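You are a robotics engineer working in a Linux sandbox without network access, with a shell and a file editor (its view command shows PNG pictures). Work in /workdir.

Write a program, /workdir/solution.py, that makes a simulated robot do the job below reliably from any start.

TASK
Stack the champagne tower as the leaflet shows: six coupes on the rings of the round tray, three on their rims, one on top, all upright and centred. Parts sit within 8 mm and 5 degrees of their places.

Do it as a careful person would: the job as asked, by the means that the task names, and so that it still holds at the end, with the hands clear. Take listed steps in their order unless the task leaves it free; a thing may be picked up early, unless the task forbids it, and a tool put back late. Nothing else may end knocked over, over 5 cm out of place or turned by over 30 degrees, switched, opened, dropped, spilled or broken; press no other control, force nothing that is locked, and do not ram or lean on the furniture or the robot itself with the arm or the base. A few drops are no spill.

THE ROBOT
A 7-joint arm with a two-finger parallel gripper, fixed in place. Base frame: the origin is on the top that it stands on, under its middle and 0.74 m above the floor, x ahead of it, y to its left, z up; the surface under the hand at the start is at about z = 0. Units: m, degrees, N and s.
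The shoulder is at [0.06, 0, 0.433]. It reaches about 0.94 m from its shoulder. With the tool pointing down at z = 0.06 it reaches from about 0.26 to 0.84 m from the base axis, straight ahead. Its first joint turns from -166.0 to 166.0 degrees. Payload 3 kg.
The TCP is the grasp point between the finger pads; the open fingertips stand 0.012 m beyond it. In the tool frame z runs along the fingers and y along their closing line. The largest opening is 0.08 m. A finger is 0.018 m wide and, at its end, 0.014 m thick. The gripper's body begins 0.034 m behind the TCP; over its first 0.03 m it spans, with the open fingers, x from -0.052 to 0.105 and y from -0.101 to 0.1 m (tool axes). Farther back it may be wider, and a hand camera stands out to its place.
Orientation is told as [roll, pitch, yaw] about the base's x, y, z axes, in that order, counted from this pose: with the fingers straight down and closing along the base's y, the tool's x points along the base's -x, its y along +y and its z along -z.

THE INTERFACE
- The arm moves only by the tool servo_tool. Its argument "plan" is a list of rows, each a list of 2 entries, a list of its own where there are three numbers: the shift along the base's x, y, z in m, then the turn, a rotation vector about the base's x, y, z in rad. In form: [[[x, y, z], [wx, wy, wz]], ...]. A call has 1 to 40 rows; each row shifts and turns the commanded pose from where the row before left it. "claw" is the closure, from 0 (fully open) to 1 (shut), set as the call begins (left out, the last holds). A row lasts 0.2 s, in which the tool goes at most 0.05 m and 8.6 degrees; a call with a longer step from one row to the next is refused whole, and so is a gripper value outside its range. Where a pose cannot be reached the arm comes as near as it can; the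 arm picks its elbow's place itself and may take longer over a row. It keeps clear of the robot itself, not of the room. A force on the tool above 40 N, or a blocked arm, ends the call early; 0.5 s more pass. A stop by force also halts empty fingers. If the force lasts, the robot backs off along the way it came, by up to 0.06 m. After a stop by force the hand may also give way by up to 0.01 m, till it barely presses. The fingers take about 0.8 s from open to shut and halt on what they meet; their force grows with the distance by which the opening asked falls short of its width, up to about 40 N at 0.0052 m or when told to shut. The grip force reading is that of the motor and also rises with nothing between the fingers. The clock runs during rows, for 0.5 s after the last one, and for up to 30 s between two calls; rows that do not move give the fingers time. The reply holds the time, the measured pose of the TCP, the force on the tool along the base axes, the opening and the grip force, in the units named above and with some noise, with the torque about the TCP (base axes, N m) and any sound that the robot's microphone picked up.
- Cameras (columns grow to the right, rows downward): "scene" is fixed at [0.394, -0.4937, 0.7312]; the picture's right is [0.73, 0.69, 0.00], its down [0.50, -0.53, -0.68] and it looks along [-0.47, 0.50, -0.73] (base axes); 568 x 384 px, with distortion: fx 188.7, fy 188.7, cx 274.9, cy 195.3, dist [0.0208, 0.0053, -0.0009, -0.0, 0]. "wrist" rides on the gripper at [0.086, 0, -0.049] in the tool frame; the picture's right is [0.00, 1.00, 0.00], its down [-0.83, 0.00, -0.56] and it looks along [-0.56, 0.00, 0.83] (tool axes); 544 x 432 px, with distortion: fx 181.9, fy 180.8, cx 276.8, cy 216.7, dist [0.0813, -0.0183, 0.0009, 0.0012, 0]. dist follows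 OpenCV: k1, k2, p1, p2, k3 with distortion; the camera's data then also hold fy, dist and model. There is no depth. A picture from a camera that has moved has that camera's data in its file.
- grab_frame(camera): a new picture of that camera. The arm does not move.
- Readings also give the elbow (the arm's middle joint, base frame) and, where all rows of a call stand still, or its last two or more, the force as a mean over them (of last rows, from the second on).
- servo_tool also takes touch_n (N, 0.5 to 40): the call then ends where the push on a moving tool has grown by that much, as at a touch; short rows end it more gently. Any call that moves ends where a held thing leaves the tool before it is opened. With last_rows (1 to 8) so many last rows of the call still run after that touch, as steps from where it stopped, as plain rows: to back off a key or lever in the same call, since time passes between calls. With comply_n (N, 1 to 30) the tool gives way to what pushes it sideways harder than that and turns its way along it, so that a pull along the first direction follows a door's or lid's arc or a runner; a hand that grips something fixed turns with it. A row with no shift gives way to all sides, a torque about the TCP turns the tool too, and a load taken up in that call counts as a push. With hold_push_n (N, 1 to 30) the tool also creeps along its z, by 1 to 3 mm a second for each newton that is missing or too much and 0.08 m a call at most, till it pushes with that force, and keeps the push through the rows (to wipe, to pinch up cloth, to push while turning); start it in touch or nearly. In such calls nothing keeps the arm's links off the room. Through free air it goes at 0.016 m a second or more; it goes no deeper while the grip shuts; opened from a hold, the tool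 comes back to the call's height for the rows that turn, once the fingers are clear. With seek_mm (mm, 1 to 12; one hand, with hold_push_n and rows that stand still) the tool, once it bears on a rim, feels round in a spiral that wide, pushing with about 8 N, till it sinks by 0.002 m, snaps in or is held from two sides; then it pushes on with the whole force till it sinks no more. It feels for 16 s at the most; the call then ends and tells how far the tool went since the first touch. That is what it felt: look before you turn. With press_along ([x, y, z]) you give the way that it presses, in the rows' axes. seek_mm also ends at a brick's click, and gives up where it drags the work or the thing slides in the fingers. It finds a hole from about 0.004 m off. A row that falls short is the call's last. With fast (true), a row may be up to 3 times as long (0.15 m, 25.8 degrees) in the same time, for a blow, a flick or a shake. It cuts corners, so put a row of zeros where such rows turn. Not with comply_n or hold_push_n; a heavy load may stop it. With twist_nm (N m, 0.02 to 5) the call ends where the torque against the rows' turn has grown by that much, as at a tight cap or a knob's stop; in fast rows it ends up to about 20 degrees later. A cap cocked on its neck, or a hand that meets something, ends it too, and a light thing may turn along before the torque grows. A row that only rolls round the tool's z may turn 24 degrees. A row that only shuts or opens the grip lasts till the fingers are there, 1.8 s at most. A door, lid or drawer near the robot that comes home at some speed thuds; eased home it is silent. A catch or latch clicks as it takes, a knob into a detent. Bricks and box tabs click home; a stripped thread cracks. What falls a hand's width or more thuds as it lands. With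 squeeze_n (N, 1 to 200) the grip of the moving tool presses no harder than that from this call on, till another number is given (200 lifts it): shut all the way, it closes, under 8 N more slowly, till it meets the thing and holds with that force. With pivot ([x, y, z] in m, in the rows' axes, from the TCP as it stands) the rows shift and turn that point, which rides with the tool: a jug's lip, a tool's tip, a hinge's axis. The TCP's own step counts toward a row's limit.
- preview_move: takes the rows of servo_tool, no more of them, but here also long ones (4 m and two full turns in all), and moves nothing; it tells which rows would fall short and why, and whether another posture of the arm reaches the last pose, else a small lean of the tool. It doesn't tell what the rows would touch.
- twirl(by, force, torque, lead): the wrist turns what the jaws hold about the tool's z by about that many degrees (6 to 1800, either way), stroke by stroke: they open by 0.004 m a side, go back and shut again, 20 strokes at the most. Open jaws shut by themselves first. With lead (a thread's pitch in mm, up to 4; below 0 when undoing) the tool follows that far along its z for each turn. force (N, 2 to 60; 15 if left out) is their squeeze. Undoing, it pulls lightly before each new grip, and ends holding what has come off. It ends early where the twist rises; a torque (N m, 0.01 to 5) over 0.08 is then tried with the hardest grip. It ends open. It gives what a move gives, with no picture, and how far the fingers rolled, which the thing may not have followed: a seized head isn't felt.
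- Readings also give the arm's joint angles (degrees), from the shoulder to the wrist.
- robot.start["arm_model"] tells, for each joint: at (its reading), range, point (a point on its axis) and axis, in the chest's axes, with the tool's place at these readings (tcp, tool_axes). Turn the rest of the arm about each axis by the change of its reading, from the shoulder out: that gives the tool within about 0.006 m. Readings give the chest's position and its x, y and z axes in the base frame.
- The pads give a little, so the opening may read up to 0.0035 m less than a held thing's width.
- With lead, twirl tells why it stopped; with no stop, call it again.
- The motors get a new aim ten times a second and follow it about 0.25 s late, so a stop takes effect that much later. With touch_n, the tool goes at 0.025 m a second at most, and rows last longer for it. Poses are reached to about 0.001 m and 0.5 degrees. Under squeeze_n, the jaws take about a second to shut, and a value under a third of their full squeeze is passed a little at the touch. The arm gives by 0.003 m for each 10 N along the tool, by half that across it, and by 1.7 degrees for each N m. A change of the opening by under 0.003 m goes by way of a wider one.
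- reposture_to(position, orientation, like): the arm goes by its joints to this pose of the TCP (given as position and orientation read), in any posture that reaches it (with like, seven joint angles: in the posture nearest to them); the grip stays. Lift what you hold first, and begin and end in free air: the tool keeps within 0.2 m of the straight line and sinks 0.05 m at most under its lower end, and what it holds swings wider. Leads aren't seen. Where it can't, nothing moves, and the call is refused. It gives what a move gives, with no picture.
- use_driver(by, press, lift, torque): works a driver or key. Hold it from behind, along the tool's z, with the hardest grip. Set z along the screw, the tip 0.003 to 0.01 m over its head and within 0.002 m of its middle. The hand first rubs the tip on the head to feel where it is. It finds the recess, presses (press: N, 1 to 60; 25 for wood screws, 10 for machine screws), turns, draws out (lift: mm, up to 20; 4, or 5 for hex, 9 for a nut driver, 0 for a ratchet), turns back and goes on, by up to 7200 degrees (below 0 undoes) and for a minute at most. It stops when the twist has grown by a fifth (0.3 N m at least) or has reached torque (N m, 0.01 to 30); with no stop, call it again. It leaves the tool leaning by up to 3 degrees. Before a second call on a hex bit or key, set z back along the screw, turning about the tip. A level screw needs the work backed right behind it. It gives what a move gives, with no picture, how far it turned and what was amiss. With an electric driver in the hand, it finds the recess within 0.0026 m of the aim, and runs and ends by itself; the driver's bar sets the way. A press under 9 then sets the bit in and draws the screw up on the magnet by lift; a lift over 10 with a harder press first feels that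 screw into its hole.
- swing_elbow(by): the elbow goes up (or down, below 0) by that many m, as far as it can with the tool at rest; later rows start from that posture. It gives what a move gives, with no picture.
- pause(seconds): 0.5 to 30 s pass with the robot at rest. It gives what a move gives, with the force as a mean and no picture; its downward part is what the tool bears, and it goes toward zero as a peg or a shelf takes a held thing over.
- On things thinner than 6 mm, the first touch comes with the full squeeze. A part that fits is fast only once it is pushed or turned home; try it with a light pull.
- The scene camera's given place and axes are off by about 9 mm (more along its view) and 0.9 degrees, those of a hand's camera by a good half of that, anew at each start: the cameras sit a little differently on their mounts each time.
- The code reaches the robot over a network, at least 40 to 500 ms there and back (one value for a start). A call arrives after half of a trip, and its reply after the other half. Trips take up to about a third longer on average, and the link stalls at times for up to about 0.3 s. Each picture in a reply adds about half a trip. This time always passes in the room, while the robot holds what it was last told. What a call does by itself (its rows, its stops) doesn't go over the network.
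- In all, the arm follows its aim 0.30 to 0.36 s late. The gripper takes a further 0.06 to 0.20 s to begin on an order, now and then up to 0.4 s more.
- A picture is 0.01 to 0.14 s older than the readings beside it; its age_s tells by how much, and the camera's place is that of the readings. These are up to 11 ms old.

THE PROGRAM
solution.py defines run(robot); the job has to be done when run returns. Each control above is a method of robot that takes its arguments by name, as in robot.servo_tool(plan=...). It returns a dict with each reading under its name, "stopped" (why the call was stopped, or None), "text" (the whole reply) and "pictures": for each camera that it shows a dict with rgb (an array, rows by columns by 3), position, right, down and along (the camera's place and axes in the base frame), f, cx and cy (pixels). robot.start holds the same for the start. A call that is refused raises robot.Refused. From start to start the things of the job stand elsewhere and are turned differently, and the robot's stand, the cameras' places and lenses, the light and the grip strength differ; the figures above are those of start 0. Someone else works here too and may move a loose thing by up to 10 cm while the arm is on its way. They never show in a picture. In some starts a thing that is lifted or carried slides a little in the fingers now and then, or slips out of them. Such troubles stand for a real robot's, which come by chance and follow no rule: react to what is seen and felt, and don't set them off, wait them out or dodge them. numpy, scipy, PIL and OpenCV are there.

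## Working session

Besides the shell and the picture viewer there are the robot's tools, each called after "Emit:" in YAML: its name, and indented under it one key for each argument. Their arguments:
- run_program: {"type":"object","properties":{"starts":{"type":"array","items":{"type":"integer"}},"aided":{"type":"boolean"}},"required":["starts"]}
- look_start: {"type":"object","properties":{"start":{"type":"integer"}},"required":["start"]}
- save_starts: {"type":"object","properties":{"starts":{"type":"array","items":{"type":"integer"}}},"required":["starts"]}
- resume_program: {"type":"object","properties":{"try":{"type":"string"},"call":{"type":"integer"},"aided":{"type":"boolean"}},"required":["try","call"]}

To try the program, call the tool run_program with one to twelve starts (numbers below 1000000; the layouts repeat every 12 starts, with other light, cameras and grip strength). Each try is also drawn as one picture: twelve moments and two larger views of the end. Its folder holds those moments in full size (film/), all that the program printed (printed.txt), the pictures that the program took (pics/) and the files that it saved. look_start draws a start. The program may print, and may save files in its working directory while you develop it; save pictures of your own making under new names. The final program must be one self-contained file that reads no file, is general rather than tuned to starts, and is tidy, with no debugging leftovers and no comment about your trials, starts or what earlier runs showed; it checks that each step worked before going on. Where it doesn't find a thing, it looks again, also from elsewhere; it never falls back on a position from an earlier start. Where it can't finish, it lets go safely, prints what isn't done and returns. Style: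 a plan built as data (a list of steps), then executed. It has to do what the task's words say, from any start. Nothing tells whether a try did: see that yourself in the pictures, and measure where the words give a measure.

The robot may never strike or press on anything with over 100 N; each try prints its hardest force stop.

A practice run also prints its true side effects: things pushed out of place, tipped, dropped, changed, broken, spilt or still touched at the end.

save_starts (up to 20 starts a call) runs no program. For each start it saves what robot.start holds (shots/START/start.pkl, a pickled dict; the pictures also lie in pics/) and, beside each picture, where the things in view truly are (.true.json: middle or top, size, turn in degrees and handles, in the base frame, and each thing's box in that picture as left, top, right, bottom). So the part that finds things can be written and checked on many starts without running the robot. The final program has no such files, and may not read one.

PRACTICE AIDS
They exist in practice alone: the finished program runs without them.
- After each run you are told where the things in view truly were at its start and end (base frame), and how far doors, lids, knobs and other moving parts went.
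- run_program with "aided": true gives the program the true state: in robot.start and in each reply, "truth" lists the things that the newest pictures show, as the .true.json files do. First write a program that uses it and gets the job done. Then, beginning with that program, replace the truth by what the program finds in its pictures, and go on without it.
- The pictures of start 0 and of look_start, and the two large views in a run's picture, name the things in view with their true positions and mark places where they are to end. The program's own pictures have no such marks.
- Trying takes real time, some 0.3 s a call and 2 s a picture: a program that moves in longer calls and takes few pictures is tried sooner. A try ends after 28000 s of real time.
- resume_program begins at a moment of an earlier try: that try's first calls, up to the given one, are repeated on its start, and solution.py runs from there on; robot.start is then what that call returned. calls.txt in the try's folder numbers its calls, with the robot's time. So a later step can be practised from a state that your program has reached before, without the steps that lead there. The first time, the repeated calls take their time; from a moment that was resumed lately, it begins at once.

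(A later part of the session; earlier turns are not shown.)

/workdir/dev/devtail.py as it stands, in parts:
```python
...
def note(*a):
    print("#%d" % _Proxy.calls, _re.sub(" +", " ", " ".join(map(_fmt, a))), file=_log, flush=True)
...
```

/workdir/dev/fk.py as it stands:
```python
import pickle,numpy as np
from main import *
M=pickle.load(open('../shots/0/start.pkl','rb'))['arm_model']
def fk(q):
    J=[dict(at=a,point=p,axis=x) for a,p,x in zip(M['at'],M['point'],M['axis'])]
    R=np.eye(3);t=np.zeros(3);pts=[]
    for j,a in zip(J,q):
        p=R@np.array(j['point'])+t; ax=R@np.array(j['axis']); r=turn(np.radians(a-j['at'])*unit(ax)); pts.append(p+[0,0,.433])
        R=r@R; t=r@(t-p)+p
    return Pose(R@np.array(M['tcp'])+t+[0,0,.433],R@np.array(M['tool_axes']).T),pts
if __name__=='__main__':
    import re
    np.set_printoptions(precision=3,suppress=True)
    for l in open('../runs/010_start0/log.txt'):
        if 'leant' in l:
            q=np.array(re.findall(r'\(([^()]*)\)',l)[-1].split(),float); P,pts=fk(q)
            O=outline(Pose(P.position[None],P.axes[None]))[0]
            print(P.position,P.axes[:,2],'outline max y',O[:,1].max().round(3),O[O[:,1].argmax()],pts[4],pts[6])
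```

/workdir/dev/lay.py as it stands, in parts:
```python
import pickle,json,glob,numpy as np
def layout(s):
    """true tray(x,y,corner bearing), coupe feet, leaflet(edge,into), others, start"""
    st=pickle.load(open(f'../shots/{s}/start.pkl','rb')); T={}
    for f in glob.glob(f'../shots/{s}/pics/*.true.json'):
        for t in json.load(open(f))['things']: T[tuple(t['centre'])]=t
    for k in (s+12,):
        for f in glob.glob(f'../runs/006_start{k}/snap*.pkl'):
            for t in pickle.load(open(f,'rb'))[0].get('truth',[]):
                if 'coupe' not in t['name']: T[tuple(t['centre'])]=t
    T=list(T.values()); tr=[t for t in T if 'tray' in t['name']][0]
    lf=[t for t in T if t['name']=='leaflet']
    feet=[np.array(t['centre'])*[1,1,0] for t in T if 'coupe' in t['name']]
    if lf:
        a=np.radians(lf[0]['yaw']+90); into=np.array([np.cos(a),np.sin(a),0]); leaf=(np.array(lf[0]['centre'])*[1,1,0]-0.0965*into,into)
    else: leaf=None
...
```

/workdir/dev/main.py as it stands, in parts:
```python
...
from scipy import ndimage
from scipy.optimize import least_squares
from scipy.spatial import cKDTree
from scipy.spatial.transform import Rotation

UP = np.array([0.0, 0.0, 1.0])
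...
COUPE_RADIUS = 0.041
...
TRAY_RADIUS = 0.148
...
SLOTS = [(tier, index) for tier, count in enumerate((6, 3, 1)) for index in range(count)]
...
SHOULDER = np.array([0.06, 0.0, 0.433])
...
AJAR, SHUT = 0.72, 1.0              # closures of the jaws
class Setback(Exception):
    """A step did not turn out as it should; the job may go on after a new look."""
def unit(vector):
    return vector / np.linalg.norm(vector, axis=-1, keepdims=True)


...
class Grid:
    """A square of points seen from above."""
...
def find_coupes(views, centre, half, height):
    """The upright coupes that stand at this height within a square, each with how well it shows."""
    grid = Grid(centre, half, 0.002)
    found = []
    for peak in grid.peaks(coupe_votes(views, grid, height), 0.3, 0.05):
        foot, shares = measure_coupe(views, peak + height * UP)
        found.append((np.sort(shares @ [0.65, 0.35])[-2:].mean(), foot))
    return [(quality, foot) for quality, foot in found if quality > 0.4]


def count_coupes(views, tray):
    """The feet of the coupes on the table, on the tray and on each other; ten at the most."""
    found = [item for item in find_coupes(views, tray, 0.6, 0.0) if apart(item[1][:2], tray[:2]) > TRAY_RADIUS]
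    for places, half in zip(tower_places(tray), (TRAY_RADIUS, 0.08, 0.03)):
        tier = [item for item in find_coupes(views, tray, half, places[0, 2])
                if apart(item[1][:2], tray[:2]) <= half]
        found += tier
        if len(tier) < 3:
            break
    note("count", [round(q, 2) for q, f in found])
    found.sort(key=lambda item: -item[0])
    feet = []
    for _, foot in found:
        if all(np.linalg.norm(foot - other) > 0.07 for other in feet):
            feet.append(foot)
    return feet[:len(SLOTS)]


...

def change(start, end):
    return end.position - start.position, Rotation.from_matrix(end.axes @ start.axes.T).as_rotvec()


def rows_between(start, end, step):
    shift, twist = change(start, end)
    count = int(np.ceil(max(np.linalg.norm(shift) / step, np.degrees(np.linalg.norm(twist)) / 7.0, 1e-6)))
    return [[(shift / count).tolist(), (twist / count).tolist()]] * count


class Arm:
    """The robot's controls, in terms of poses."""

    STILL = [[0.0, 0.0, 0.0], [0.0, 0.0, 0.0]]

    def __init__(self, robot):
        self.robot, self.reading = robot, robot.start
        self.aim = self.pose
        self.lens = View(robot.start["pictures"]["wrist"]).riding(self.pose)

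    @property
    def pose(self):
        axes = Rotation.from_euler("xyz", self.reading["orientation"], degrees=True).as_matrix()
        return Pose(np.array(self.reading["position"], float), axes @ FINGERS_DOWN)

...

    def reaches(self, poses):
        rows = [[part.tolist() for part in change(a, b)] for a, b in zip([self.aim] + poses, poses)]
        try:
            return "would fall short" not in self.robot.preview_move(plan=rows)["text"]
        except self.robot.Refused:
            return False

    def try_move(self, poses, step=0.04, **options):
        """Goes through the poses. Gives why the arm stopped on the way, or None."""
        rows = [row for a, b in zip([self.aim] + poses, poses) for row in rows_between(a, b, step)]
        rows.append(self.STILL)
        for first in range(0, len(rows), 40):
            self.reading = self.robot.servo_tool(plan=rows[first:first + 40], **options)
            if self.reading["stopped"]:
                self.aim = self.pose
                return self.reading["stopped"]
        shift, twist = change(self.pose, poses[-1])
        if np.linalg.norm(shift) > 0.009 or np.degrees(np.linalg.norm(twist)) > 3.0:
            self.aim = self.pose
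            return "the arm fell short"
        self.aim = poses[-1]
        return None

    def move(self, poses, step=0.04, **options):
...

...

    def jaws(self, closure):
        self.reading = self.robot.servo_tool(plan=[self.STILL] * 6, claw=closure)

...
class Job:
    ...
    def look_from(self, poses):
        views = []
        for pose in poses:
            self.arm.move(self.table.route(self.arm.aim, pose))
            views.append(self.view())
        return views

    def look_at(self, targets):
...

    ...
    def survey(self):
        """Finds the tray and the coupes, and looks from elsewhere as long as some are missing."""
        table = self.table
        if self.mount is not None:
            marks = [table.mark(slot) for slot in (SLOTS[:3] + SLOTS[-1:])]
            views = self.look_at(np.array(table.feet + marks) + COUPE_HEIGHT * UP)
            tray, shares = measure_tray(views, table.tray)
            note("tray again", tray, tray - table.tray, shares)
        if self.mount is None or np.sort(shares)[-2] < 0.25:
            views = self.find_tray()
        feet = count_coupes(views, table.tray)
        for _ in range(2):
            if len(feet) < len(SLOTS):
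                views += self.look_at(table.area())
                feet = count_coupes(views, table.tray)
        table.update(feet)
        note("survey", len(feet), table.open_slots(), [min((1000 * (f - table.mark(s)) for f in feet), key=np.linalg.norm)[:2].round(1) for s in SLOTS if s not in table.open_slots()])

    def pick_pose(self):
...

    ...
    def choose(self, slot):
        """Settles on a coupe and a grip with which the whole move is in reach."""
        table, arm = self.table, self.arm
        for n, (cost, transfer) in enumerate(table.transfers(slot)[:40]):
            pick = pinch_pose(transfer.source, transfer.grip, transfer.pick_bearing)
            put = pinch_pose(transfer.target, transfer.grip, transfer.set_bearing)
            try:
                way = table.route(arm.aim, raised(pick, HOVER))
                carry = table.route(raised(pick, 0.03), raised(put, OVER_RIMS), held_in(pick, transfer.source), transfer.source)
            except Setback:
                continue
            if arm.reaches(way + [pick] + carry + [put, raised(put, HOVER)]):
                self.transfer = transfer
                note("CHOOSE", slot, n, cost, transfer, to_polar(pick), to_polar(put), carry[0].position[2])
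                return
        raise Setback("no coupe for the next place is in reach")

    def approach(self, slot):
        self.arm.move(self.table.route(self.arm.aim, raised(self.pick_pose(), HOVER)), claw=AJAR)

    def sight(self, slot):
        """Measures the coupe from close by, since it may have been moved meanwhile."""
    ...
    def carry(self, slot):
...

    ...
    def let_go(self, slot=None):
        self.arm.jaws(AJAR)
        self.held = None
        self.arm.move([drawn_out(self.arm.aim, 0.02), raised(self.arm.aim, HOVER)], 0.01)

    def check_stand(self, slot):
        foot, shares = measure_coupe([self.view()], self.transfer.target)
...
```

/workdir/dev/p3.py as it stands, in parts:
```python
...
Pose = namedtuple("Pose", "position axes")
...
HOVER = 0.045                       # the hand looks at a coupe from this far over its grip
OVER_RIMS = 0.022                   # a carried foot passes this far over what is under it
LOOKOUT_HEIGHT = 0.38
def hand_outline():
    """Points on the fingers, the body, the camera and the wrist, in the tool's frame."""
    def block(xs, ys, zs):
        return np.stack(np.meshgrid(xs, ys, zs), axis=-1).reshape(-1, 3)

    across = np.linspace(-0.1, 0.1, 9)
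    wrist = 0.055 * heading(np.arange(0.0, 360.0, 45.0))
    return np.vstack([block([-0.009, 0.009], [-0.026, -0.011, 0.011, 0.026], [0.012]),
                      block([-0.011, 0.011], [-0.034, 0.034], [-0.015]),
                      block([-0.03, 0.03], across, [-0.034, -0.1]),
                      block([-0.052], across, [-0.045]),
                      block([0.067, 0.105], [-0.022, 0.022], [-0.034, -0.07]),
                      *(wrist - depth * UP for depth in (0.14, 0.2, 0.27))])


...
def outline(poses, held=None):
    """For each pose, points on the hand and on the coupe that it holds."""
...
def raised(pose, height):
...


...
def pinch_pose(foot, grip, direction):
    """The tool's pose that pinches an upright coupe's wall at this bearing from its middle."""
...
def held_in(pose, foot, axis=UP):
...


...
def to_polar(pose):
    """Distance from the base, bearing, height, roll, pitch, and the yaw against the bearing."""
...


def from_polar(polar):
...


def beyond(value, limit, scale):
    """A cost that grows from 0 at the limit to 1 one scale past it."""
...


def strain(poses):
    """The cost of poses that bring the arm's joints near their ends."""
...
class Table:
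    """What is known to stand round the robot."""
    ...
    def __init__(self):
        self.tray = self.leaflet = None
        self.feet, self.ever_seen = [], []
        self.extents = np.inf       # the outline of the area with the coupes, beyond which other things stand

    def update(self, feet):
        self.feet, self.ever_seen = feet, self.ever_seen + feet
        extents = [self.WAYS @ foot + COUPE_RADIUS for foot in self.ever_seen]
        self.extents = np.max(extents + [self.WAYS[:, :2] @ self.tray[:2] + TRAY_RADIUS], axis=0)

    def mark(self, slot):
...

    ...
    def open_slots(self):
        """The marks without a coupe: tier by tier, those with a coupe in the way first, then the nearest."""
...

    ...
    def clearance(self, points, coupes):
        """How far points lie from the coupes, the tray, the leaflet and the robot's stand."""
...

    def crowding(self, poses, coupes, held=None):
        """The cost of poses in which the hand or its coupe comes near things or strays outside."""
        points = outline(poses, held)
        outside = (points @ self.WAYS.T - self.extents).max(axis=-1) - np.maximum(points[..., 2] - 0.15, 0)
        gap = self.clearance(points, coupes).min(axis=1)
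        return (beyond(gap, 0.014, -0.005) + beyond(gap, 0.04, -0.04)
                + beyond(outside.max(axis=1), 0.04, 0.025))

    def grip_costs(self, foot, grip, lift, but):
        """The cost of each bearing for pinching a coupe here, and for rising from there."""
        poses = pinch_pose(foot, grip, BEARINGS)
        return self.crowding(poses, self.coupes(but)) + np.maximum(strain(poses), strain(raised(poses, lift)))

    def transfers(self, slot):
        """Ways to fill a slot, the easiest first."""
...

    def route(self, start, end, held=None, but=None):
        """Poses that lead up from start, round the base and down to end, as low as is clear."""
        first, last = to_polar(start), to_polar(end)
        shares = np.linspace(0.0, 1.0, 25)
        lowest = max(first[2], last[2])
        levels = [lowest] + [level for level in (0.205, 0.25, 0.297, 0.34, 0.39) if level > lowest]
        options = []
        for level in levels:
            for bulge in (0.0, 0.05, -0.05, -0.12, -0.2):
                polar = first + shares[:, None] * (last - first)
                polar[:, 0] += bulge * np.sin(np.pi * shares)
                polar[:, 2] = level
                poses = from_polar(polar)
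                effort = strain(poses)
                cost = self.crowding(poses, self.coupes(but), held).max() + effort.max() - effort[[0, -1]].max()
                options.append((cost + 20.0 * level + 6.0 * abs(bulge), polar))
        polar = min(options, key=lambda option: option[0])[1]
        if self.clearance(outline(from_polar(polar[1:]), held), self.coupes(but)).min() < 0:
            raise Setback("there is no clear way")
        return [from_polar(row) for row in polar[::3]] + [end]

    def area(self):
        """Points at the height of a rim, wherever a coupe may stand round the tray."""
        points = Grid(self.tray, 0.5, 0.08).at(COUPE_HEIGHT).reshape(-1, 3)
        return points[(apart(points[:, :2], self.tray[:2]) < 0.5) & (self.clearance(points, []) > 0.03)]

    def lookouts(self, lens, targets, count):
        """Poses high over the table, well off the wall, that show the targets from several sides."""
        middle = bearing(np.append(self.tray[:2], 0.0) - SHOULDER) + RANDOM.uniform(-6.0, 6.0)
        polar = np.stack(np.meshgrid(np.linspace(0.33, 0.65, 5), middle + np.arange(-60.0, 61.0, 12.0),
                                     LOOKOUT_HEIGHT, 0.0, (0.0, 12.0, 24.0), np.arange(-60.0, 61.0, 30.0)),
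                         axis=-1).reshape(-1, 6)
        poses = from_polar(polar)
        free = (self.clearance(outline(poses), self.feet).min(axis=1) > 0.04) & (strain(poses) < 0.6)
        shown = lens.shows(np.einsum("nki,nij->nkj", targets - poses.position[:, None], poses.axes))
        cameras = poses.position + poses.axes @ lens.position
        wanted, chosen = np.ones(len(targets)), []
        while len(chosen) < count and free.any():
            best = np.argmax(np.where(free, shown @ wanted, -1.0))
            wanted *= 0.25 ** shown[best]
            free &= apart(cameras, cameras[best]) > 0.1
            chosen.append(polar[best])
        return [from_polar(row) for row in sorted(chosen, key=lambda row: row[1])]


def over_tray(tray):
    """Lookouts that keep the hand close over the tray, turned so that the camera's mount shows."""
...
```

```bash
cd /workdir/dev; python3 - <<'E'
s=open('p2.py').read()
s=s.replace("    grid = Grid(centre, half, 0.002)\n    found = []","    grid = Grid(centre, half + 0.05, 0.002)\n    found = []")
s=s.replace("find_coupes(views, tray, 0.6, 0.0)","find_coupes(views, tray, 0.55, 0.0)")
open('p2.py','w').write(s)
s=open('p3.py').read()
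s=s.replace("for depth in (0.14, 0.2, 0.27))","for depth in (0.14, 0.2, 0.27, 0.33))")
s=s.replace("OVER_RIMS = 0.022 ","OVER_RIMS = 0.025 ")
s=s.replace('''        self.extents = np.inf       # the outline of the area with the coupes, beyond which other things stand
''','')
s=s.replace('''        self.feet, self.ever_seen = feet, self.ever_seen + feet
        extents = [self.WAYS @ foot + COUPE_RADIUS for foot in self.ever_seen]
        self.extents = np.max(extents + [self.WAYS[:, :2] @ self.tray[:2] + TRAY_RADIUS], axis=0)
''','''        self.feet, self.ever_seen = feet, self.ever_seen + feet
''')
s=s.replace('''    def crowding(self, poses, coupes, held=None):''','''    def overhang(self, points):
        """How far points reach out of the area of the job; other things and walls stand beyond it."""
        if self.tray is None:
            return np.zeros(points.shape[:-1])
        tray = self.WAYS[:, :2] @ self.tray[:2]
        extents = np.max([self.WAYS @ foot + COUPE_RADIUS for foot in self.ever_seen] + [tray + TRAY_RADIUS], axis=0)
        low, high = extents + 0.04, np.max([extents + 0.01, tray + 0.33, self.WAYS @ SHOULDER + 0.3], axis=0)
        return (points @ self.WAYS.T - np.where(points[..., 2:] < 0.21, low, high)).max(axis=-1)

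    def crowding(self, poses, coupes, held=None):''')
a=s.index("        outside = (points @ self.WAYS.T"); b=s.index("    def grip_costs")
s=s[:a]+'''        gap = self.clearance(points, coupes).min(axis=1)
        return (beyond(gap, 0.014, -0.005) + beyond(gap, 0.04, -0.04)
                + beyond(self.overhang(points).max(axis=1), 0.0, 0.02))

'''+s[b:]
a=s.index("    def route("); b=s.index("    def area(")
s=s[:a]+'''    def route(self, start, end, held=None, but=None):
        """Poses that lead round the base from start to over end, and down to it.

        A coupe is carried low for as long as the way is clear; the empty hand rises first.
        """
        first, last = to_polar(start), to_polar(end)
        shares = np.linspace(0.0, 1.0, 25)
        lowest = max(first[2], last[2])
        levels = [lowest] + [level for level in (0.208, 0.25, 0.3, 0.34, 0.39) if level > lowest]
        coupes, options = self.coupes(but), []

        def costs(polar):
            poses = from_polar(polar)
            effort = strain(poses)
            return self.crowding(poses, coupes, held) + np.maximum(effort - effort[[0, -1]].max(), 0)

        for bulge in (0.0, 0.05, -0.05, 0.11, -0.12, -0.2):
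            low = first + shares[:, None] * (last - first)
            low[:, 0] += bulge * np.sin(np.pi * shares)
            low[:, 2] = first[2]
            before = np.maximum.accumulate(costs(low) * (shares > 0)) if held else np.where(shares > 0, np.inf, 0)
            for level in levels:
                high = low + (level - first[2]) * np.eye(6)[2]
                after = np.maximum.accumulate(costs(high)[::-1])[::-1]
                total = np.maximum(before, after) + 20.0 * (level - first[2]) * (1 - 0.7 * shares) + 5.0 * abs(bulge)
                rise = total.argmin()
                options.append((total[rise], np.vstack([low[:rise + 1], high[rise:]])))
        polar = min(options, key=lambda option: option[0])[1]
        if self.clearance(outline(from_polar(polar[2:]), held), coupes).min() < 0:
            raise Setback("there is no clear way")
        return [from_polar(row) for row in polar[1:]] + [end]

'''+s[b:]
s=s.replace('''        free = (self.clearance(outline(poses), self.feet).min(axis=1) > 0.04) & (strain(poses) < 0.6)
''','''        free = self.crowding(poses, self.feet) + strain(poses) < 0.6
''')
open('p3.py','w').write(s)

s=open('p4.py').read()
a=s.index("def rows_between"); b=s.index("class Arm")
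s=s[:a]+'''def rows_through(poses, step):
    """Rows of even speed through the poses, with a rest wherever the way turns sharply."""
    changes = [change(a, b) for a, b in zip(poses, poses[1:])]
    legs, last = [[poses[0]]], None
    for pose, (shift, _) in zip(poses[1:], changes):
        if np.linalg.norm(shift) > 0.002:
            if last is not None and unit(shift) @ last < 0.5:
                legs.append([legs[-1][-1]])
            last = unit(shift)
        legs[-1].append(pose)
    rows = []
    for leg in legs:
        lengths = [max(np.linalg.norm(shift) / step, np.degrees(np.linalg.norm(twist)) / 7.0, 1e-6)
                   for shift, twist in map(change, leg, leg[1:])]
        knots = np.cumsum([0.0] + lengths)
        times = np.linspace(0.0, knots[-1], int(np.ceil(knots[-1])) + 1)
        positions = interp1d(knots, [pose.position for pose in leg], axis=0)(times)
        turns = Slerp(knots, Rotation.from_matrix([pose.axes for pose in leg]))(times)
        twists = (turns[1:] * turns[:-1].inv()).as_rotvec()
        rows += np.stack([np.diff(positions, axis=0), twists], axis=1).tolist() + [STILL]
    return rows


'''+s[b:]
s=s.replace('''    STILL = [[0.0, 0.0, 0.0], [0.0, 0.0, 0.0]]

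''','').replace("def change(start","STILL = [[0.0, 0.0, 0.0], [0.0, 0.0, 0.0]]\n\n\ndef change(start").replace("self.STILL","STILL")
s=s.replace('''        rows = [row for a, b in zip([self.aim] + poses, poses) for row in rows_between(a, b, step)]
        rows.append(STILL)
''','''        rows = rows_through([self.aim] + poses, step)
''')
s=s.replace('''    def jaws(self''','''    def raise_elbow(self):
        """Undoes the sideways drift of the elbow that moves round the base leave behind."""
        if abs(self.reading["joint angles"][2]) > 22.0:
            self.reading = self.robot.swing_elbow(by=0.3)
            self.aim = self.pose

    def jaws(self''')
s=s.replace('''    def reaches(self, poses):
''','''    def reaches(self, poses):
        poses = poses[::len(poses) // 39 + 1] + poses[-1:]
''')
open('p4.py','w').write(s)
s=open('p1.py').read()
s=s.replace("from scipy.spatial import cKDTree\n","").replace("import Rotation\n","import Rotation, Slerp\n").replace("from scipy.optimize","from scipy.interpolate import interp1d\nfrom scipy.optimize")
open('p1.py','w').write(s)
s=open('p5.py').read()
s=s.replace('''            self.arm.move(self.table.route(self.arm.aim, pose))
''','''            self.arm.move(self.table.route(self.arm.aim, pose))
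            self.arm.raise_elbow()
''')
s=s.replace('''raised(self.pick_pose(), HOVER)), claw=AJAR)
''','''raised(self.pick_pose(), HOVER)), claw=AJAR)
        self.arm.raise_elbow()
''')
s=s.replace('''raised(self.arm.aim, HOVER)], 0.01)
''','''raised(self.arm.aim, HOVER)], 0.01)
        self.arm.raise_elbow()
''')
s=s.replace('''        feet = count_coupes(views, table.tray)
        for _ in range(2):
            if len(feet) < len(SLOTS):
                views += self.look_at(table.area())
                feet = count_coupes(views, table.tray)
        table.update(feet)
        note("survey", len(feet), table.open_slots(), [min((1000 * (f - table.mark(s)) for f in feet)''','''        table.update(count_coupes(views, table.tray))
        for _ in range(2):
            if len(table.feet) < len(SLOTS):
                views += self.look_at(table.area())
                table.update(count_coupes(views, table.tray))
        note("survey", len(table.feet), table.open_slots(), [min((1000 * (f - table.mark(s)) for f in table.feet)''')
s=s.replace('''            if arm.reaches(way + [pick] + carry + [put, raised(put, HOVER)]):''','''            if arm.reaches(way[::4] + [raised(pick, HOVER), pick] + carry[::2] + carry[-2:] + [put, raised(put, HOVER)]):''')
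s=s.replace("to_polar(put), carry[0].position[2])","to_polar(put), 'lowshare', np.mean([p.position[2] < 0.13 for p in carry]), carry[-2].position[2])")
open('p5.py','w').write(s)
s=open('p4.py').read()
s=s.replace("        poses = poses[::len(poses) // 39 + 1] + poses[-1:]\n","")
open('p4.py','w').write(s)
E
./mk.sh; cat > t4.py <<'E'
import main,time,sys
from main import *
from lay import layout
main.note=lambda *a:0
np.set_printoptions(precision=2,suppress=True,linewidth=170)
for s in map(int,sys.argv[1:]):
    tray,feet,leaf,oth,st=layout(s)
    if leaf is None: leaf=layout(2)[2]
    T=Table(); T.tray,T.leaflet=tray,leaf; T.update(feet); out=[]; t0=time.time(); cur=over_tray(tray)[-1]; win=np.cross(UP,leaf[1]); mx=-9
    for slot in T.open_slots():
        c,t=T.transfers(slot)[0]
        a=pinch_pose(t.source,t.grip,t.pick_bearing);b=pinch_pose(t.target,t.grip,t.set_bearing)
        w=T.route(cur,raised(a,HOVER))
        r=T.route(raised(a,.03),raised(b,OVER_RIMS),held_in(a,t.source),t.source)
        rows=rows_through([raised(a,.03)]+r[:-1],0.03); assert np.allclose(np.sum(rows,axis=0)[0],r[-2].position-raised(a,.03).position)
        P=Pose(np.array([p.position for p in w+r]),np.array([p.axes for p in w+r])); mx=max(mx,((outline(P)-np.append(tray[:2],0))@win).max())
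        out.append('%.1f/%d/%.2f/%d%%/%d'%(c,t.grip.lean*t.grip.side,r[-2].position[2],100*np.mean([p.position[2]<0.13 for p in r]),len(rows)))
        T.feet=T.coupes(t.source)+[t.target]; cur=raised(b,HOVER)
    print(s,' '.join(out),'win %.2f'%mx,round(time.time()-t0,1))
E
(python3 t4.py 0 1 2 3 4 5 & python3 t4.py 6 7 8 9 10 11; wait)
```

```text
6 0.8/0/0.12/100%/9 0.8/0/0.21/80%/19 1.0/0/0.21/84%/19 1.0/0/0.21/3%/15 1.2/0/0.21/19%/18 1.0/0/0.21/19%/19 1.2/0/0.21/38%/20 1.2/0/0.25/46%/25 1.3/0/0.30/30%/26 3.1/22/0.30/42%/30 win 0.44 4.5
7 10.3/-32/0.21/92%/18 2.1/-22/0.21/92%/14 1.7/-22/0.21/34%/17 0.8/0/0.21/65%/16 0.8/0/0.21/42%/21 1.0/0/0.21/88%/17 3.0/-32/0.21/34%/21 1.3/0/0.25/38%/24 1.3/0/0.25/46%/26 1.6/-12/0.30/34%/24 win 0.44 4.0
8 0.8/0/0.12/100%/10 0.9/0/0.21/80%/17 1.0/0/0.21/92%/18 0.9/0/0.21/92%/15 1.0/0/0.21/26%/18 1.2/0/0.21/42%/23 1.2/0/0.21/38%/20 1.6/-22/0.25/42%/16 2.0/22/0.30/46%/26 3.2/22/0.30/50%/27 win 0.43 3.5
9 0.7/0/0.12/100%/9 0.7/0/0.21/76%/18 1.0/0/0.21/84%/25 1.1/0/0.21/3%/16 1.1/0/0.21/15%/17 1.1/0/0.21/19%/19 1.1/0/0.21/30%/20 1.2/0/0.25/57%/26 1.4/0/0.30/38%/26 4.1/22/0.30/42%/29 win 0.44 4.8
10 0.7/0/0.12/100%/10 0.8/0/0.21/73%/17 1.0/0/0.21/73%/22 0.9/0/0.21/92%/18 1.2/0/0.21/26%/22 1.2/0/0.21/42%/23 1.3/0/0.21/46%/26 1.3/0/0.30/30%/26 1.6/0/0.25/50%/27 1.8/-22/0.30/57%/20 win 0.44 5.0
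11 5.1/-32/0.12/100%/12 1.5/-22/0.21/92%/13 1.1/12/0.21/88%/18 0.8/0/0.21/88%/18 1.1/0/0.21/73%/19 1.2/0/0.21/92%/24 2.2/-22/0.21/19%/16 1.2/0/0.21/38%/19 1.1/0/0.30/30%/26 1.4/0/0.30/34%/24 win 0.43 3.8
0 6.5/32/0.12/100%/9 2.1/-22/0.21/92%/16 1.4/-12/0.21/69%/20 0.9/0/0.21/88%/18 1.1/-12/0.21/19%/17 1.2/0/0.21/34%/24 2.7/32/0.21/34%/20 1.0/0/0.25/38%/23 1.2/0/0.30/30%/25 1.4/12/0.30/30%/23 win 0.42 4.6
1 0.7/0/0.12/100%/6 0.7/0/0.21/69%/16 0.9/0/0.21/80%/18 1.0/0/0.21/19%/18 1.1/0/0.21/69%/18 1.0/0/0.21/23%/20 1.2/0/0.21/42%/22 1.4/-12/0.25/65%/19 1.4/0/0.30/34%/27 4.5/32/0.30/42%/30 win 0.40 5.6
2 0.8/0/0.12/100%/9 0.8/0/0.21/80%/20 1.0/0/0.21/84%/26 1.0/0/0.21/11%/17 1.1/0/0.21/26%/23 1.1/0/0.21/15%/20 1.1/0/0.21/42%/21 1.3/0/0.30/38%/25 1.2/0/0.30/53%/28 1.3/0/0.30/23%/23 win 0.43 4.0
3 0.7/0/0.12/100%/8 0.7/0/0.21/11%/18 0.8/0/0.21/69%/18 0.9/0/0.21/88%/14 1.0/0/0.21/76%/22 1.2/0/0.21/42%/23 1.1/0/0.21/38%/19 2.1/22/0.25/50%/20 2.6/-22/0.30/53%/23 2.5/12/0.30/38%/28 win 0.42 4.7
4 0.8/0/0.12/100%/10 0.8/0/0.21/15%/18 0.8/0/0.21/57%/20 0.9/0/0.21/88%/15 1.0/0/0.21/76%/21 1.2/0/0.21/42%/23 1.2/0/0.21/42%/19 1.6/12/0.25/46%/20 2.0/-22/0.30/53%/24 3.0/22/0.30/42%/29 win 0.44 4.3
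5 0.7/0/0.12/100%/10 0.8/0/0.21/76%/18 0.9/0/0.21/69%/17 0.9/0/0.21/92%/18 1.2/0/0.21/38%/19 1.0/0/0.21/26%/19 1.2/0/0.21/38%/22 1.3/0/0.25/57%/18 2.0/-22/0.30/53%/23 2.3/12/0.30/46%/28 win 0.41 4.0
```

```bash
cd /workdir; cat > dev/sum.py <<'E'
import re,sys,glob,numpy as np
for d in sorted(sum((glob.glob(f'/workdir/runs/{a}_*') for a in sys.argv[1:]),[]),key=lambda d:int(d.split('start')[-1])):
    L=open(d+'/log.txt').read().split('\n'); print('==',d.split('/')[-1],end=' ')
    q=[abs(int(re.search(r'q \((\S+) (\S+) (\S+)',l).group(3))) for l in L if 'PIC' in l]; print('maxq3',max(q),'pics',len(q),end=' ')
    S=[l for l in L if ' survey ' in l]
    if S:
        o=np.array([x.split() for x in re.findall(r'\[(.*?)\]',S[-1])],float)
        print('final',S[-1].split()[2],len(o),'maxoff',np.linalg.norm(o,axis=1).max().round(1) if len(o) else '', end=' ')
    print('minq',min([float(x) for l in L if ' count ' in l for x in re.findall(r'[\d.]+',l)[1:]] or [0]),'rounds',sum(' count ' in l for l in L),'/',len(S))
    base=None
    for l in L:
        if 'CHOOSE' in l: base=None; slot=l.split('CHOOSE')[1][:6]
        m=re.search(r' hold .*tilt ([\d.e-]+) rim \[(.*?)\].* ([\d.]+)$',l)
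        if m:
            z=float(m.group(2).split()[2])*1000
            if z-(2.5 if base is None else base)>3.5 or float(m.group(1))>5: print('   slide',l.split()[0],slot,'%.0f->%.0f tilt %s'%(base or 0,z,m.group(1)))
            base=z
        if re.search('SETBACK|NEW champagne coupe|NEW tower|INJECT',l) or ('TEXT' in l and 'preview' not in l and not re.search(r'TEXT \S+ (hardest|stops so far)[^|]*(\| stops so far[^|]*)?$',l)): print('  ',l[:190])
E
```

```text
(no output)
```

Emit:
run_program:
  starts: [24,25,26,27,28,29,31,35]
  aided: true

```text
start 24: the program ran to its end; ended at 399 s after 261 calls; force stops 0; side effects: none; picture: runs/013_start24/film.png
truly, at the start (base frame, m): tower tray middle [0.299, -0.039, 0.008], turned -84.0 degrees; champagne coupe middle [0.226, 0.185, 0.045], turned -90.0 degrees; champagne coupe middle [0.326, 0.196, 0.045], turned -96.0 degrees; champagne coupe middle [0.43, 0.185, 0.045], turned -90.0 degrees; champagne coupe middle [0.25, 0.311, 0.045], turned -105.0 degrees; champagne coupe middle [0.406, 0.309, 0.045], turned -96.0 degrees; champagne coupe middle [0.155, -0.277, 0.045], turned -89.0 degrees; champagne coupe middle [0.279, -0.27, 0.045], turned -80.0 degrees; champagne coupe middle [0.43, -0.265, 0.045], turned -90.0 degrees; champagne coupe middle [0.226, -0.374, 0.045], turned -90.0 degrees; champagne coupe middle [0.43, -0.372, 0.045], turned -86.0 degrees; leaflet middle [0.582, -0.04, 0.133], turned -90.0 degrees
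truly, at the end (base frame, m): tower tray middle [0.299, -0.039, 0.008], turned -84.0 degrees; champagne coupe middle [0.348, -0.034, 0.05], turned -150.0 degrees; champagne coupe middle [0.278, -0.085, 0.05], turned -85.0 degrees; champagne coupe middle [0.268, -0.001, 0.05], turned -38.0 degrees; champagne coupe middle [0.355, -0.121, 0.05], turned -158.0 degrees; champagne coupe middle [0.328, -0.081, 0.14], turned -84.0 degrees; champagne coupe middle [0.32, 0.006, 0.14], turned -50.0 degrees; champagne coupe middle [0.199, -0.047, 0.05], turned -110.0 degrees; champagne coupe middle [0.339, 0.05, 0.05], turned -136.0 degrees; champagne coupe middle [0.248, -0.045, 0.14], turned -91.0 degrees; champagne coupe middle [0.298, -0.039, 0.23], turned -139.0 degrees; leaflet middle [0.582, -0.04, 0.133], turned -90.0 degrees
The tower stands.

start 25: the program ran to its end; ended at 450 s after 265 calls; force stops 0; side effects: none; picture: runs/013_start25/film.png
truly, at the start (base frame, m): tower tray middle [0.476, -0.311, 0.008], turned -180.0 degrees; champagne coupe middle [0.555, -0.096, 0.045], turned -157.0 degrees; champagne coupe middle [0.686, -0.31, 0.045], turned -174.0 degrees; champagne coupe middle [0.686, -0.416, 0.045], turned -178.0 degrees; champagne coupe middle [0.749, -0.207, 0.045], turned 173.0 degrees; champagne coupe middle [0.819, -0.422, 0.045], turned -167.0 degrees; champagne coupe middle [0.233, -0.161, 0.045], turned 162.0 degrees; champagne coupe middle [0.229, -0.305, 0.045], turned -170.0 degrees; champagne coupe middle [0.234, -0.426, 0.045], turned -177.0 degrees; champagne coupe middle [0.092, -0.261, 0.045], turned 148.0 degrees; champagne coupe middle [0.082, -0.391, 0.045], turned -169.0 degrees
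truly, at the end (base frame, m): tower tray middle [0.476, -0.311, 0.008], turned -180.0 degrees; champagne coupe middle [0.476, -0.214, 0.05], turned -174.0 degrees; champagne coupe middle [0.433, -0.288, 0.05], turned -137.0 degrees; champagne coupe middle [0.39, -0.36, 0.05], turned 100.0 degrees; champagne coupe middle [0.477, -0.361, 0.05], turned -120.0 degrees; champagne coupe middle [0.476, -0.311, 0.23], turned 57.0 degrees; champagne coupe middle [0.431, -0.337, 0.14], turned 96.0 degrees; champagne coupe middle [0.518, -0.287, 0.05], turned 168.0 degrees; champagne coupe middle [0.56, -0.361, 0.05], turned 130.0 degrees; champagne coupe middle [0.518, -0.336, 0.14], turned -135.0 degrees; champagne coupe middle [0.476, -0.262, 0.14], turned -101.0 degrees
The tower stands.

start 26: the program ran to its end; ended at 489 s after 261 calls; force stops 0; side effects: none; picture: runs/013_start26/film.png
truly, at the start (base frame, m): tower tray middle [0.463, -0.306, 0.008], turned -175.0 degrees; champagne coupe middle [0.698, -0.154, 0.045], turned 170.0 degrees; champagne coupe middle [0.683, -0.315, 0.045], turned 174.0 degrees; champagne coupe middle [0.691, -0.42, 0.045], turned 177.0 degrees; champagne coupe middle [0.828, -0.201, 0.045], turned 161.0 degrees; champagne coupe middle [0.81, -0.325, 0.045], turned -159.0 degrees; champagne coupe middle [0.231, -0.194, 0.045], turned 178.0 degrees; champagne coupe middle [0.229, -0.304, 0.045], turned -169.0 degrees; champagne coupe middle [0.235, -0.43, 0.045], turned 180.0 degrees; champagne coupe middle [0.109, -0.273, 0.045], turned 177.0 degrees; champagne coupe middle [0.107, -0.446, 0.045], turned 157.0 degrees; gin miniature middle [-0.065, -0.415, 0.051], turned 180.0 degrees; leaflet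 middle [0.46, -0.582, 0.133], turned 180.0 degrees
truly, at the end (base frame, m): tower tray middle [0.463, -0.306, 0.008], turned -175.0 degrees; champagne coupe middle [0.418, -0.285, 0.05], turned 138.0 degrees; champagne coupe middle [0.455, -0.208, 0.05], turned -141.0 degrees; champagne coupe middle [0.383, -0.363, 0.05], turned 50.0 degrees; champagne coupe middle [0.423, -0.335, 0.14], turned -163.0 degrees; champagne coupe middle [0.464, -0.306, 0.23], turned -101.0 degrees; champagne coupe middle [0.552, -0.348, 0.05], turned -123.0 degrees; champagne coupe middle [0.503, -0.279, 0.05], turned 175.0 degrees; champagne coupe middle [0.467, -0.355, 0.05], turned 76.0 degrees; champagne coupe middle [0.459, -0.257, 0.14], turned -93.0 degrees; champagne coupe middle [0.508, -0.328, 0.14], turned -179.0 degrees
The tower stands.

start 27: the program ran to its end; ended at 413 s after 259 calls; force stops 0; side effects: none; picture: runs/013_start27/film.png
truly, at the start (base frame, m): tower tray middle [0.547, 0.103, 0.008], turned -137.0 degrees; champagne coupe middle [0.628, 0.324, 0.045], turned -125.0 degrees; champagne coupe middle [0.711, 0.258, 0.045], turned -135.0 degrees; champagne coupe middle [0.78, 0.193, 0.045], turned -137.0 degrees; champagne coupe middle [0.709, 0.426, 0.045], turned -102.0 degrees; champagne coupe middle [0.835, 0.33, 0.045], turned -113.0 degrees; champagne coupe middle [0.257, 0.048, 0.045], turned -106.0 degrees; champagne coupe middle [0.387, -0.049, 0.045], turned -145.0 degrees; champagne coupe middle [0.461, -0.117, 0.045], turned -135.0 degrees; champagne coupe middle [0.255, -0.116, 0.045], turned -127.0 degrees; champagne coupe middle [0.379, -0.234, 0.045], turned -123.0 degrees
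truly, at the end (base frame, m): tower tray middle [0.547, 0.103, 0.008], turned -137.0 degrees; champagne coupe middle [0.56, 0.15, 0.05], turned -107.0 degrees; champagne coupe middle [0.518, 0.011, 0.05], turned -123.0 degrees; champagne coupe middle [0.58, 0.07, 0.05], turned 135.0 degrees; champagne coupe middle [0.512, 0.141, 0.14], turned -82.0 degrees; champagne coupe middle [0.546, 0.103, 0.23], turned 117.0 degrees; champagne coupe middle [0.595, 0.113, 0.14], turned -120.0 degrees; champagne coupe middle [0.498, 0.092, 0.05], turned -96.0 degrees; champagne coupe middle [0.478, 0.174, 0.05], turned -79.0 degrees; champagne coupe middle [0.532, 0.056, 0.14], turned -142.0 degrees; champagne coupe middle [0.642, 0.127, 0.05], turned -105.0 degrees
The tower stands.

start 28: the program ran to its end; ended at 451 s after 271 calls; force stops 0; side effects: none; picture: runs/013_start28/film.png
truly, at the start (base frame, m): tower tray middle [0.552, 0.108, 0.008], turned -137.0 degrees; champagne coupe middle [0.637, 0.337, 0.045], turned -138.0 degrees; champagne coupe middle [0.723, 0.26, 0.045], turned -131.0 degrees; champagne coupe middle [0.787, 0.185, 0.045], turned -134.0 degrees; champagne coupe middle [0.71, 0.447, 0.045], turned -145.0 degrees; champagne coupe middle [0.823, 0.376, 0.045], turned -132.0 degrees; champagne coupe middle [0.27, 0.031, 0.045], turned -134.0 degrees; champagne coupe middle [0.364, -0.036, 0.045], turned -132.0 degrees; champagne coupe middle [0.453, -0.116, 0.045], turned -152.0 degrees; champagne coupe middle [0.275, -0.112, 0.045], turned -123.0 degrees; champagne coupe middle [0.383, -0.228, 0.045], turned -114.0 degrees; leaflet middle [0.737, -0.086, 0.133], turned -135.0 degrees; gold-rimmed flute middle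 [0.184, -0.262, 0.072], turned -135.0 degrees; gin miniature middle [0.247, -0.339, 0.051], turned -135.0 degrees
truly, at the end (base frame, m): tower tray middle [0.552, 0.108, 0.008], turned -137.0 degrees; champagne coupe middle [0.522, 0.012, 0.05], turned -123.0 degrees; champagne coupe middle [0.566, 0.155, 0.05], turned 179.0 degrees; champagne coupe middle [0.584, 0.073, 0.05], turned 136.0 degrees; champagne coupe middle [0.517, 0.144, 0.14], turned -117.0 degrees; champagne coupe middle [0.55, 0.108, 0.23], turned 99.0 degrees; champagne coupe middle [0.602, 0.117, 0.14], turned -142.0 degrees; champagne coupe middle [0.505, 0.097, 0.05], turned -71.0 degrees; champagne coupe middle [0.484, 0.18, 0.05], turned -137.0 degrees; champagne coupe middle [0.536, 0.057, 0.14], turned -108.0 degrees; champagne coupe middle [0.648, 0.13, 0.05], turned -90.0 degrees
Setback: the coupe does not stand on its mark
The tower stands.

start 29: the program ran to its end; ended at 609 s after 334 calls; force stops 0; side effects: none; picture: runs/013_start29/film.png
truly, at the start (base frame, m): tower tray middle [0.467, -0.295, 0.008], turned -179.0 degrees; champagne coupe middle [0.679, -0.188, 0.045], turned -175.0 degrees; champagne coupe middle [0.687, -0.332, 0.045], turned 177.0 degrees; champagne coupe middle [0.685, -0.43, 0.045], turned 180.0 degrees; champagne coupe middle [0.806, -0.218, 0.045], turned -146.0 degrees; champagne coupe middle [0.803, -0.389, 0.045], turned -175.0 degrees; champagne coupe middle [0.215, -0.145, 0.045], turned 164.0 degrees; champagne coupe middle [0.245, -0.326, 0.045], turned 161.0 degrees; champagne coupe middle [0.235, -0.43, 0.045], turned 180.0 degrees; champagne coupe middle [0.112, -0.263, 0.045], turned -175.0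 degrees; champagne coupe middle [0.096, -0.371, 0.045], turned 174.0 degrees; gin miniature middle [-0.065, -0.415, 0.051], turned 180.0 degrees; leaflet middle [0.46, -0.582, 0.133], turned 180.0 degrees
truly, at the end (base frame, m): tower tray middle [0.467, -0.295, 0.008], turned -179.0 degrees; champagne coupe middle [0.423, -0.272, 0.05], turned -155.0 degrees; champagne coupe middle [0.381, -0.347, 0.05], turned -110.0 degrees; champagne coupe middle [0.51, -0.32, 0.14], turned -57.0 degrees; champagne coupe middle [0.467, -0.346, 0.05], turned -87.0 degrees; champagne coupe middle [0.422, -0.322, 0.14], turned -101.0 degrees; champagne coupe middle [-0.01, -0.291, 0.035], turned 32.0 degrees; champagne coupe middle [0.464, -0.197, 0.05], turned -166.0 degrees; champagne coupe middle [0.509, -0.271, 0.05], turned -150.0 degrees; champagne coupe middle [0.465, -0.245, 0.14], turned -68.0 degrees; champagne coupe middle [0.551, -0.342, 0.05], turned -145.0 degrees
Setback: the coupe is no longer where it stood
Setback: stopped in row 18: the held thing left the tool; the commanded pose is now the m
Setback: no coupe for the next place is in reach
Setback: no coupe for the next place is in reach
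Setback: no coupe for the next place is in reach
Not done.

start 31: the program ran to its end; ended at 402 s after 261 calls; force stops 0; side effects: none; picture: runs/013_start31/film.png
truly, at the start (base frame, m): tower tray middle [0.288, -0.043, 0.008], turned -94.0 degrees; champagne coupe middle [0.223, 0.185, 0.045], turned -86.0 degrees; champagne coupe middle [0.324, 0.192, 0.045], turned -86.0 degrees; champagne coupe middle [0.421, 0.189, 0.045], turned -92.0 degrees; champagne coupe middle [0.252, 0.334, 0.045], turned -93.0 degrees; champagne coupe middle [0.423, 0.302, 0.045], turned -110.0 degrees; champagne coupe middle [0.185, -0.269, 0.045], turned -85.0 degrees; champagne coupe middle [0.316, -0.272, 0.045], turned -98.0 degrees; champagne coupe middle [0.423, -0.274, 0.045], turned -87.0 degrees; champagne coupe middle [0.208, -0.411, 0.045], turned -92.0 degrees; champagne coupe middle [0.429, -0.382, 0.045], turned -105.0 degrees; gold-rimmed flute middle [0.315, -0.555, 0.072], turned -90.0 degrees; gin miniature middle [0.415, -0.565, 0.051], turned -90.0 degrees; gold-rimmed flute middle [0.315, -0.655, 0.072], turned -90.0 degrees; champagne piccolo middle [0.415, -0.655, 0.095], turned -90.0 degrees; lemon spiral middle [0.21, -0.592, 0.013], turned 0.0 degrees
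truly, at the end (base frame, m): tower tray middle [0.288, -0.043, 0.008], turned -94.0 degrees; champagne coupe middle [0.261, -0.085, 0.05], turned -104.0 degrees; champagne coupe middle [0.266, 0.0, 0.05], turned -84.0 degrees; champagne coupe middle [0.189, -0.037, 0.05], turned -53.0 degrees; champagne coupe middle [0.288, -0.042, 0.23], turned -102.0 degrees; champagne coupe middle [0.31, -0.089, 0.14], turned -68.0 degrees; champagne coupe middle [0.343, 0.041, 0.05], turned -15.0 degrees; champagne coupe middle [0.339, -0.045, 0.05], turned -127.0 degrees; champagne coupe middle [0.332, -0.132, 0.05], turned -22.0 degrees; champagne coupe middle [0.24, -0.04, 0.14], turned -116.0 degrees; champagne coupe middle [0.317, -0.002, 0.14], turned 42.0 degrees; leaflet middle [0.582, -0.04, 0.133], turned -90.0 degrees
The tower stands.

start 35: the program ran to its end; ended at 409 s after 263 calls; force stops 0; side effects: none; picture: runs/013_start35/film.png
truly, at the start (base frame, m): tower tray middle [0.307, -0.057, 0.008], turned -91.0 degrees; champagne coupe middle [0.21, 0.18, 0.045], turned -90.0 degrees; champagne coupe middle [0.312, 0.159, 0.045], turned -100.0 degrees; champagne coupe middle [0.423, 0.157, 0.045], turned -81.0 degrees; champagne coupe middle [0.248, 0.3, 0.045], turned -71.0 degrees; champagne coupe middle [0.466, 0.309, 0.045], turned -100.0 degrees; champagne coupe middle [0.201, -0.27, 0.045], turned -99.0 degrees; champagne coupe middle [0.32, -0.265, 0.045], turned -90.0 degrees; champagne coupe middle [0.426, -0.271, 0.045], turned -85.0 degrees; champagne coupe middle [0.266, -0.375, 0.045], turned -90.0 degrees; champagne coupe middle [0.404, -0.385, 0.045], turned -96.0 degrees; leaflet middle [0.582, -0.04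, 0.133], turned -90.0 degrees; gold-rimmed flute middle [0.315, -0.555, 0.072], turned -90.0 degrees; gin miniature middle [0.415, -0.565, 0.051], turned -90.0 degrees
truly, at the end (base frame, m): tower tray middle [0.307, -0.057, 0.008], turned -91.0 degrees; champagne coupe middle [0.256, -0.058, 0.14], turned -128.0 degrees; champagne coupe middle [0.28, -0.101, 0.05], turned -101.0 degrees; champagne coupe middle [0.359, 0.026, 0.05], turned -67.0 degrees; champagne coupe middle [0.332, -0.1, 0.14], turned -118.0 degrees; champagne coupe middle [0.308, -0.057, 0.23], turned -34.0 degrees; champagne coupe middle [0.355, -0.058, 0.05], turned -81.0 degrees; champagne coupe middle [0.282, -0.014, 0.05], turned -97.0 degrees; champagne coupe middle [0.207, -0.055, 0.05], turned -153.0 degrees; champagne coupe middle [0.354, -0.144, 0.05], turned 22.0 degrees; champagne coupe middle [0.332, -0.014, 0.14], turned -125.0 degrees; leaflet middle [0.582, -0.04, 0.133], turned -90.0 degrees
Setback: the coupe is no longer where it stood
The tower stands.
```

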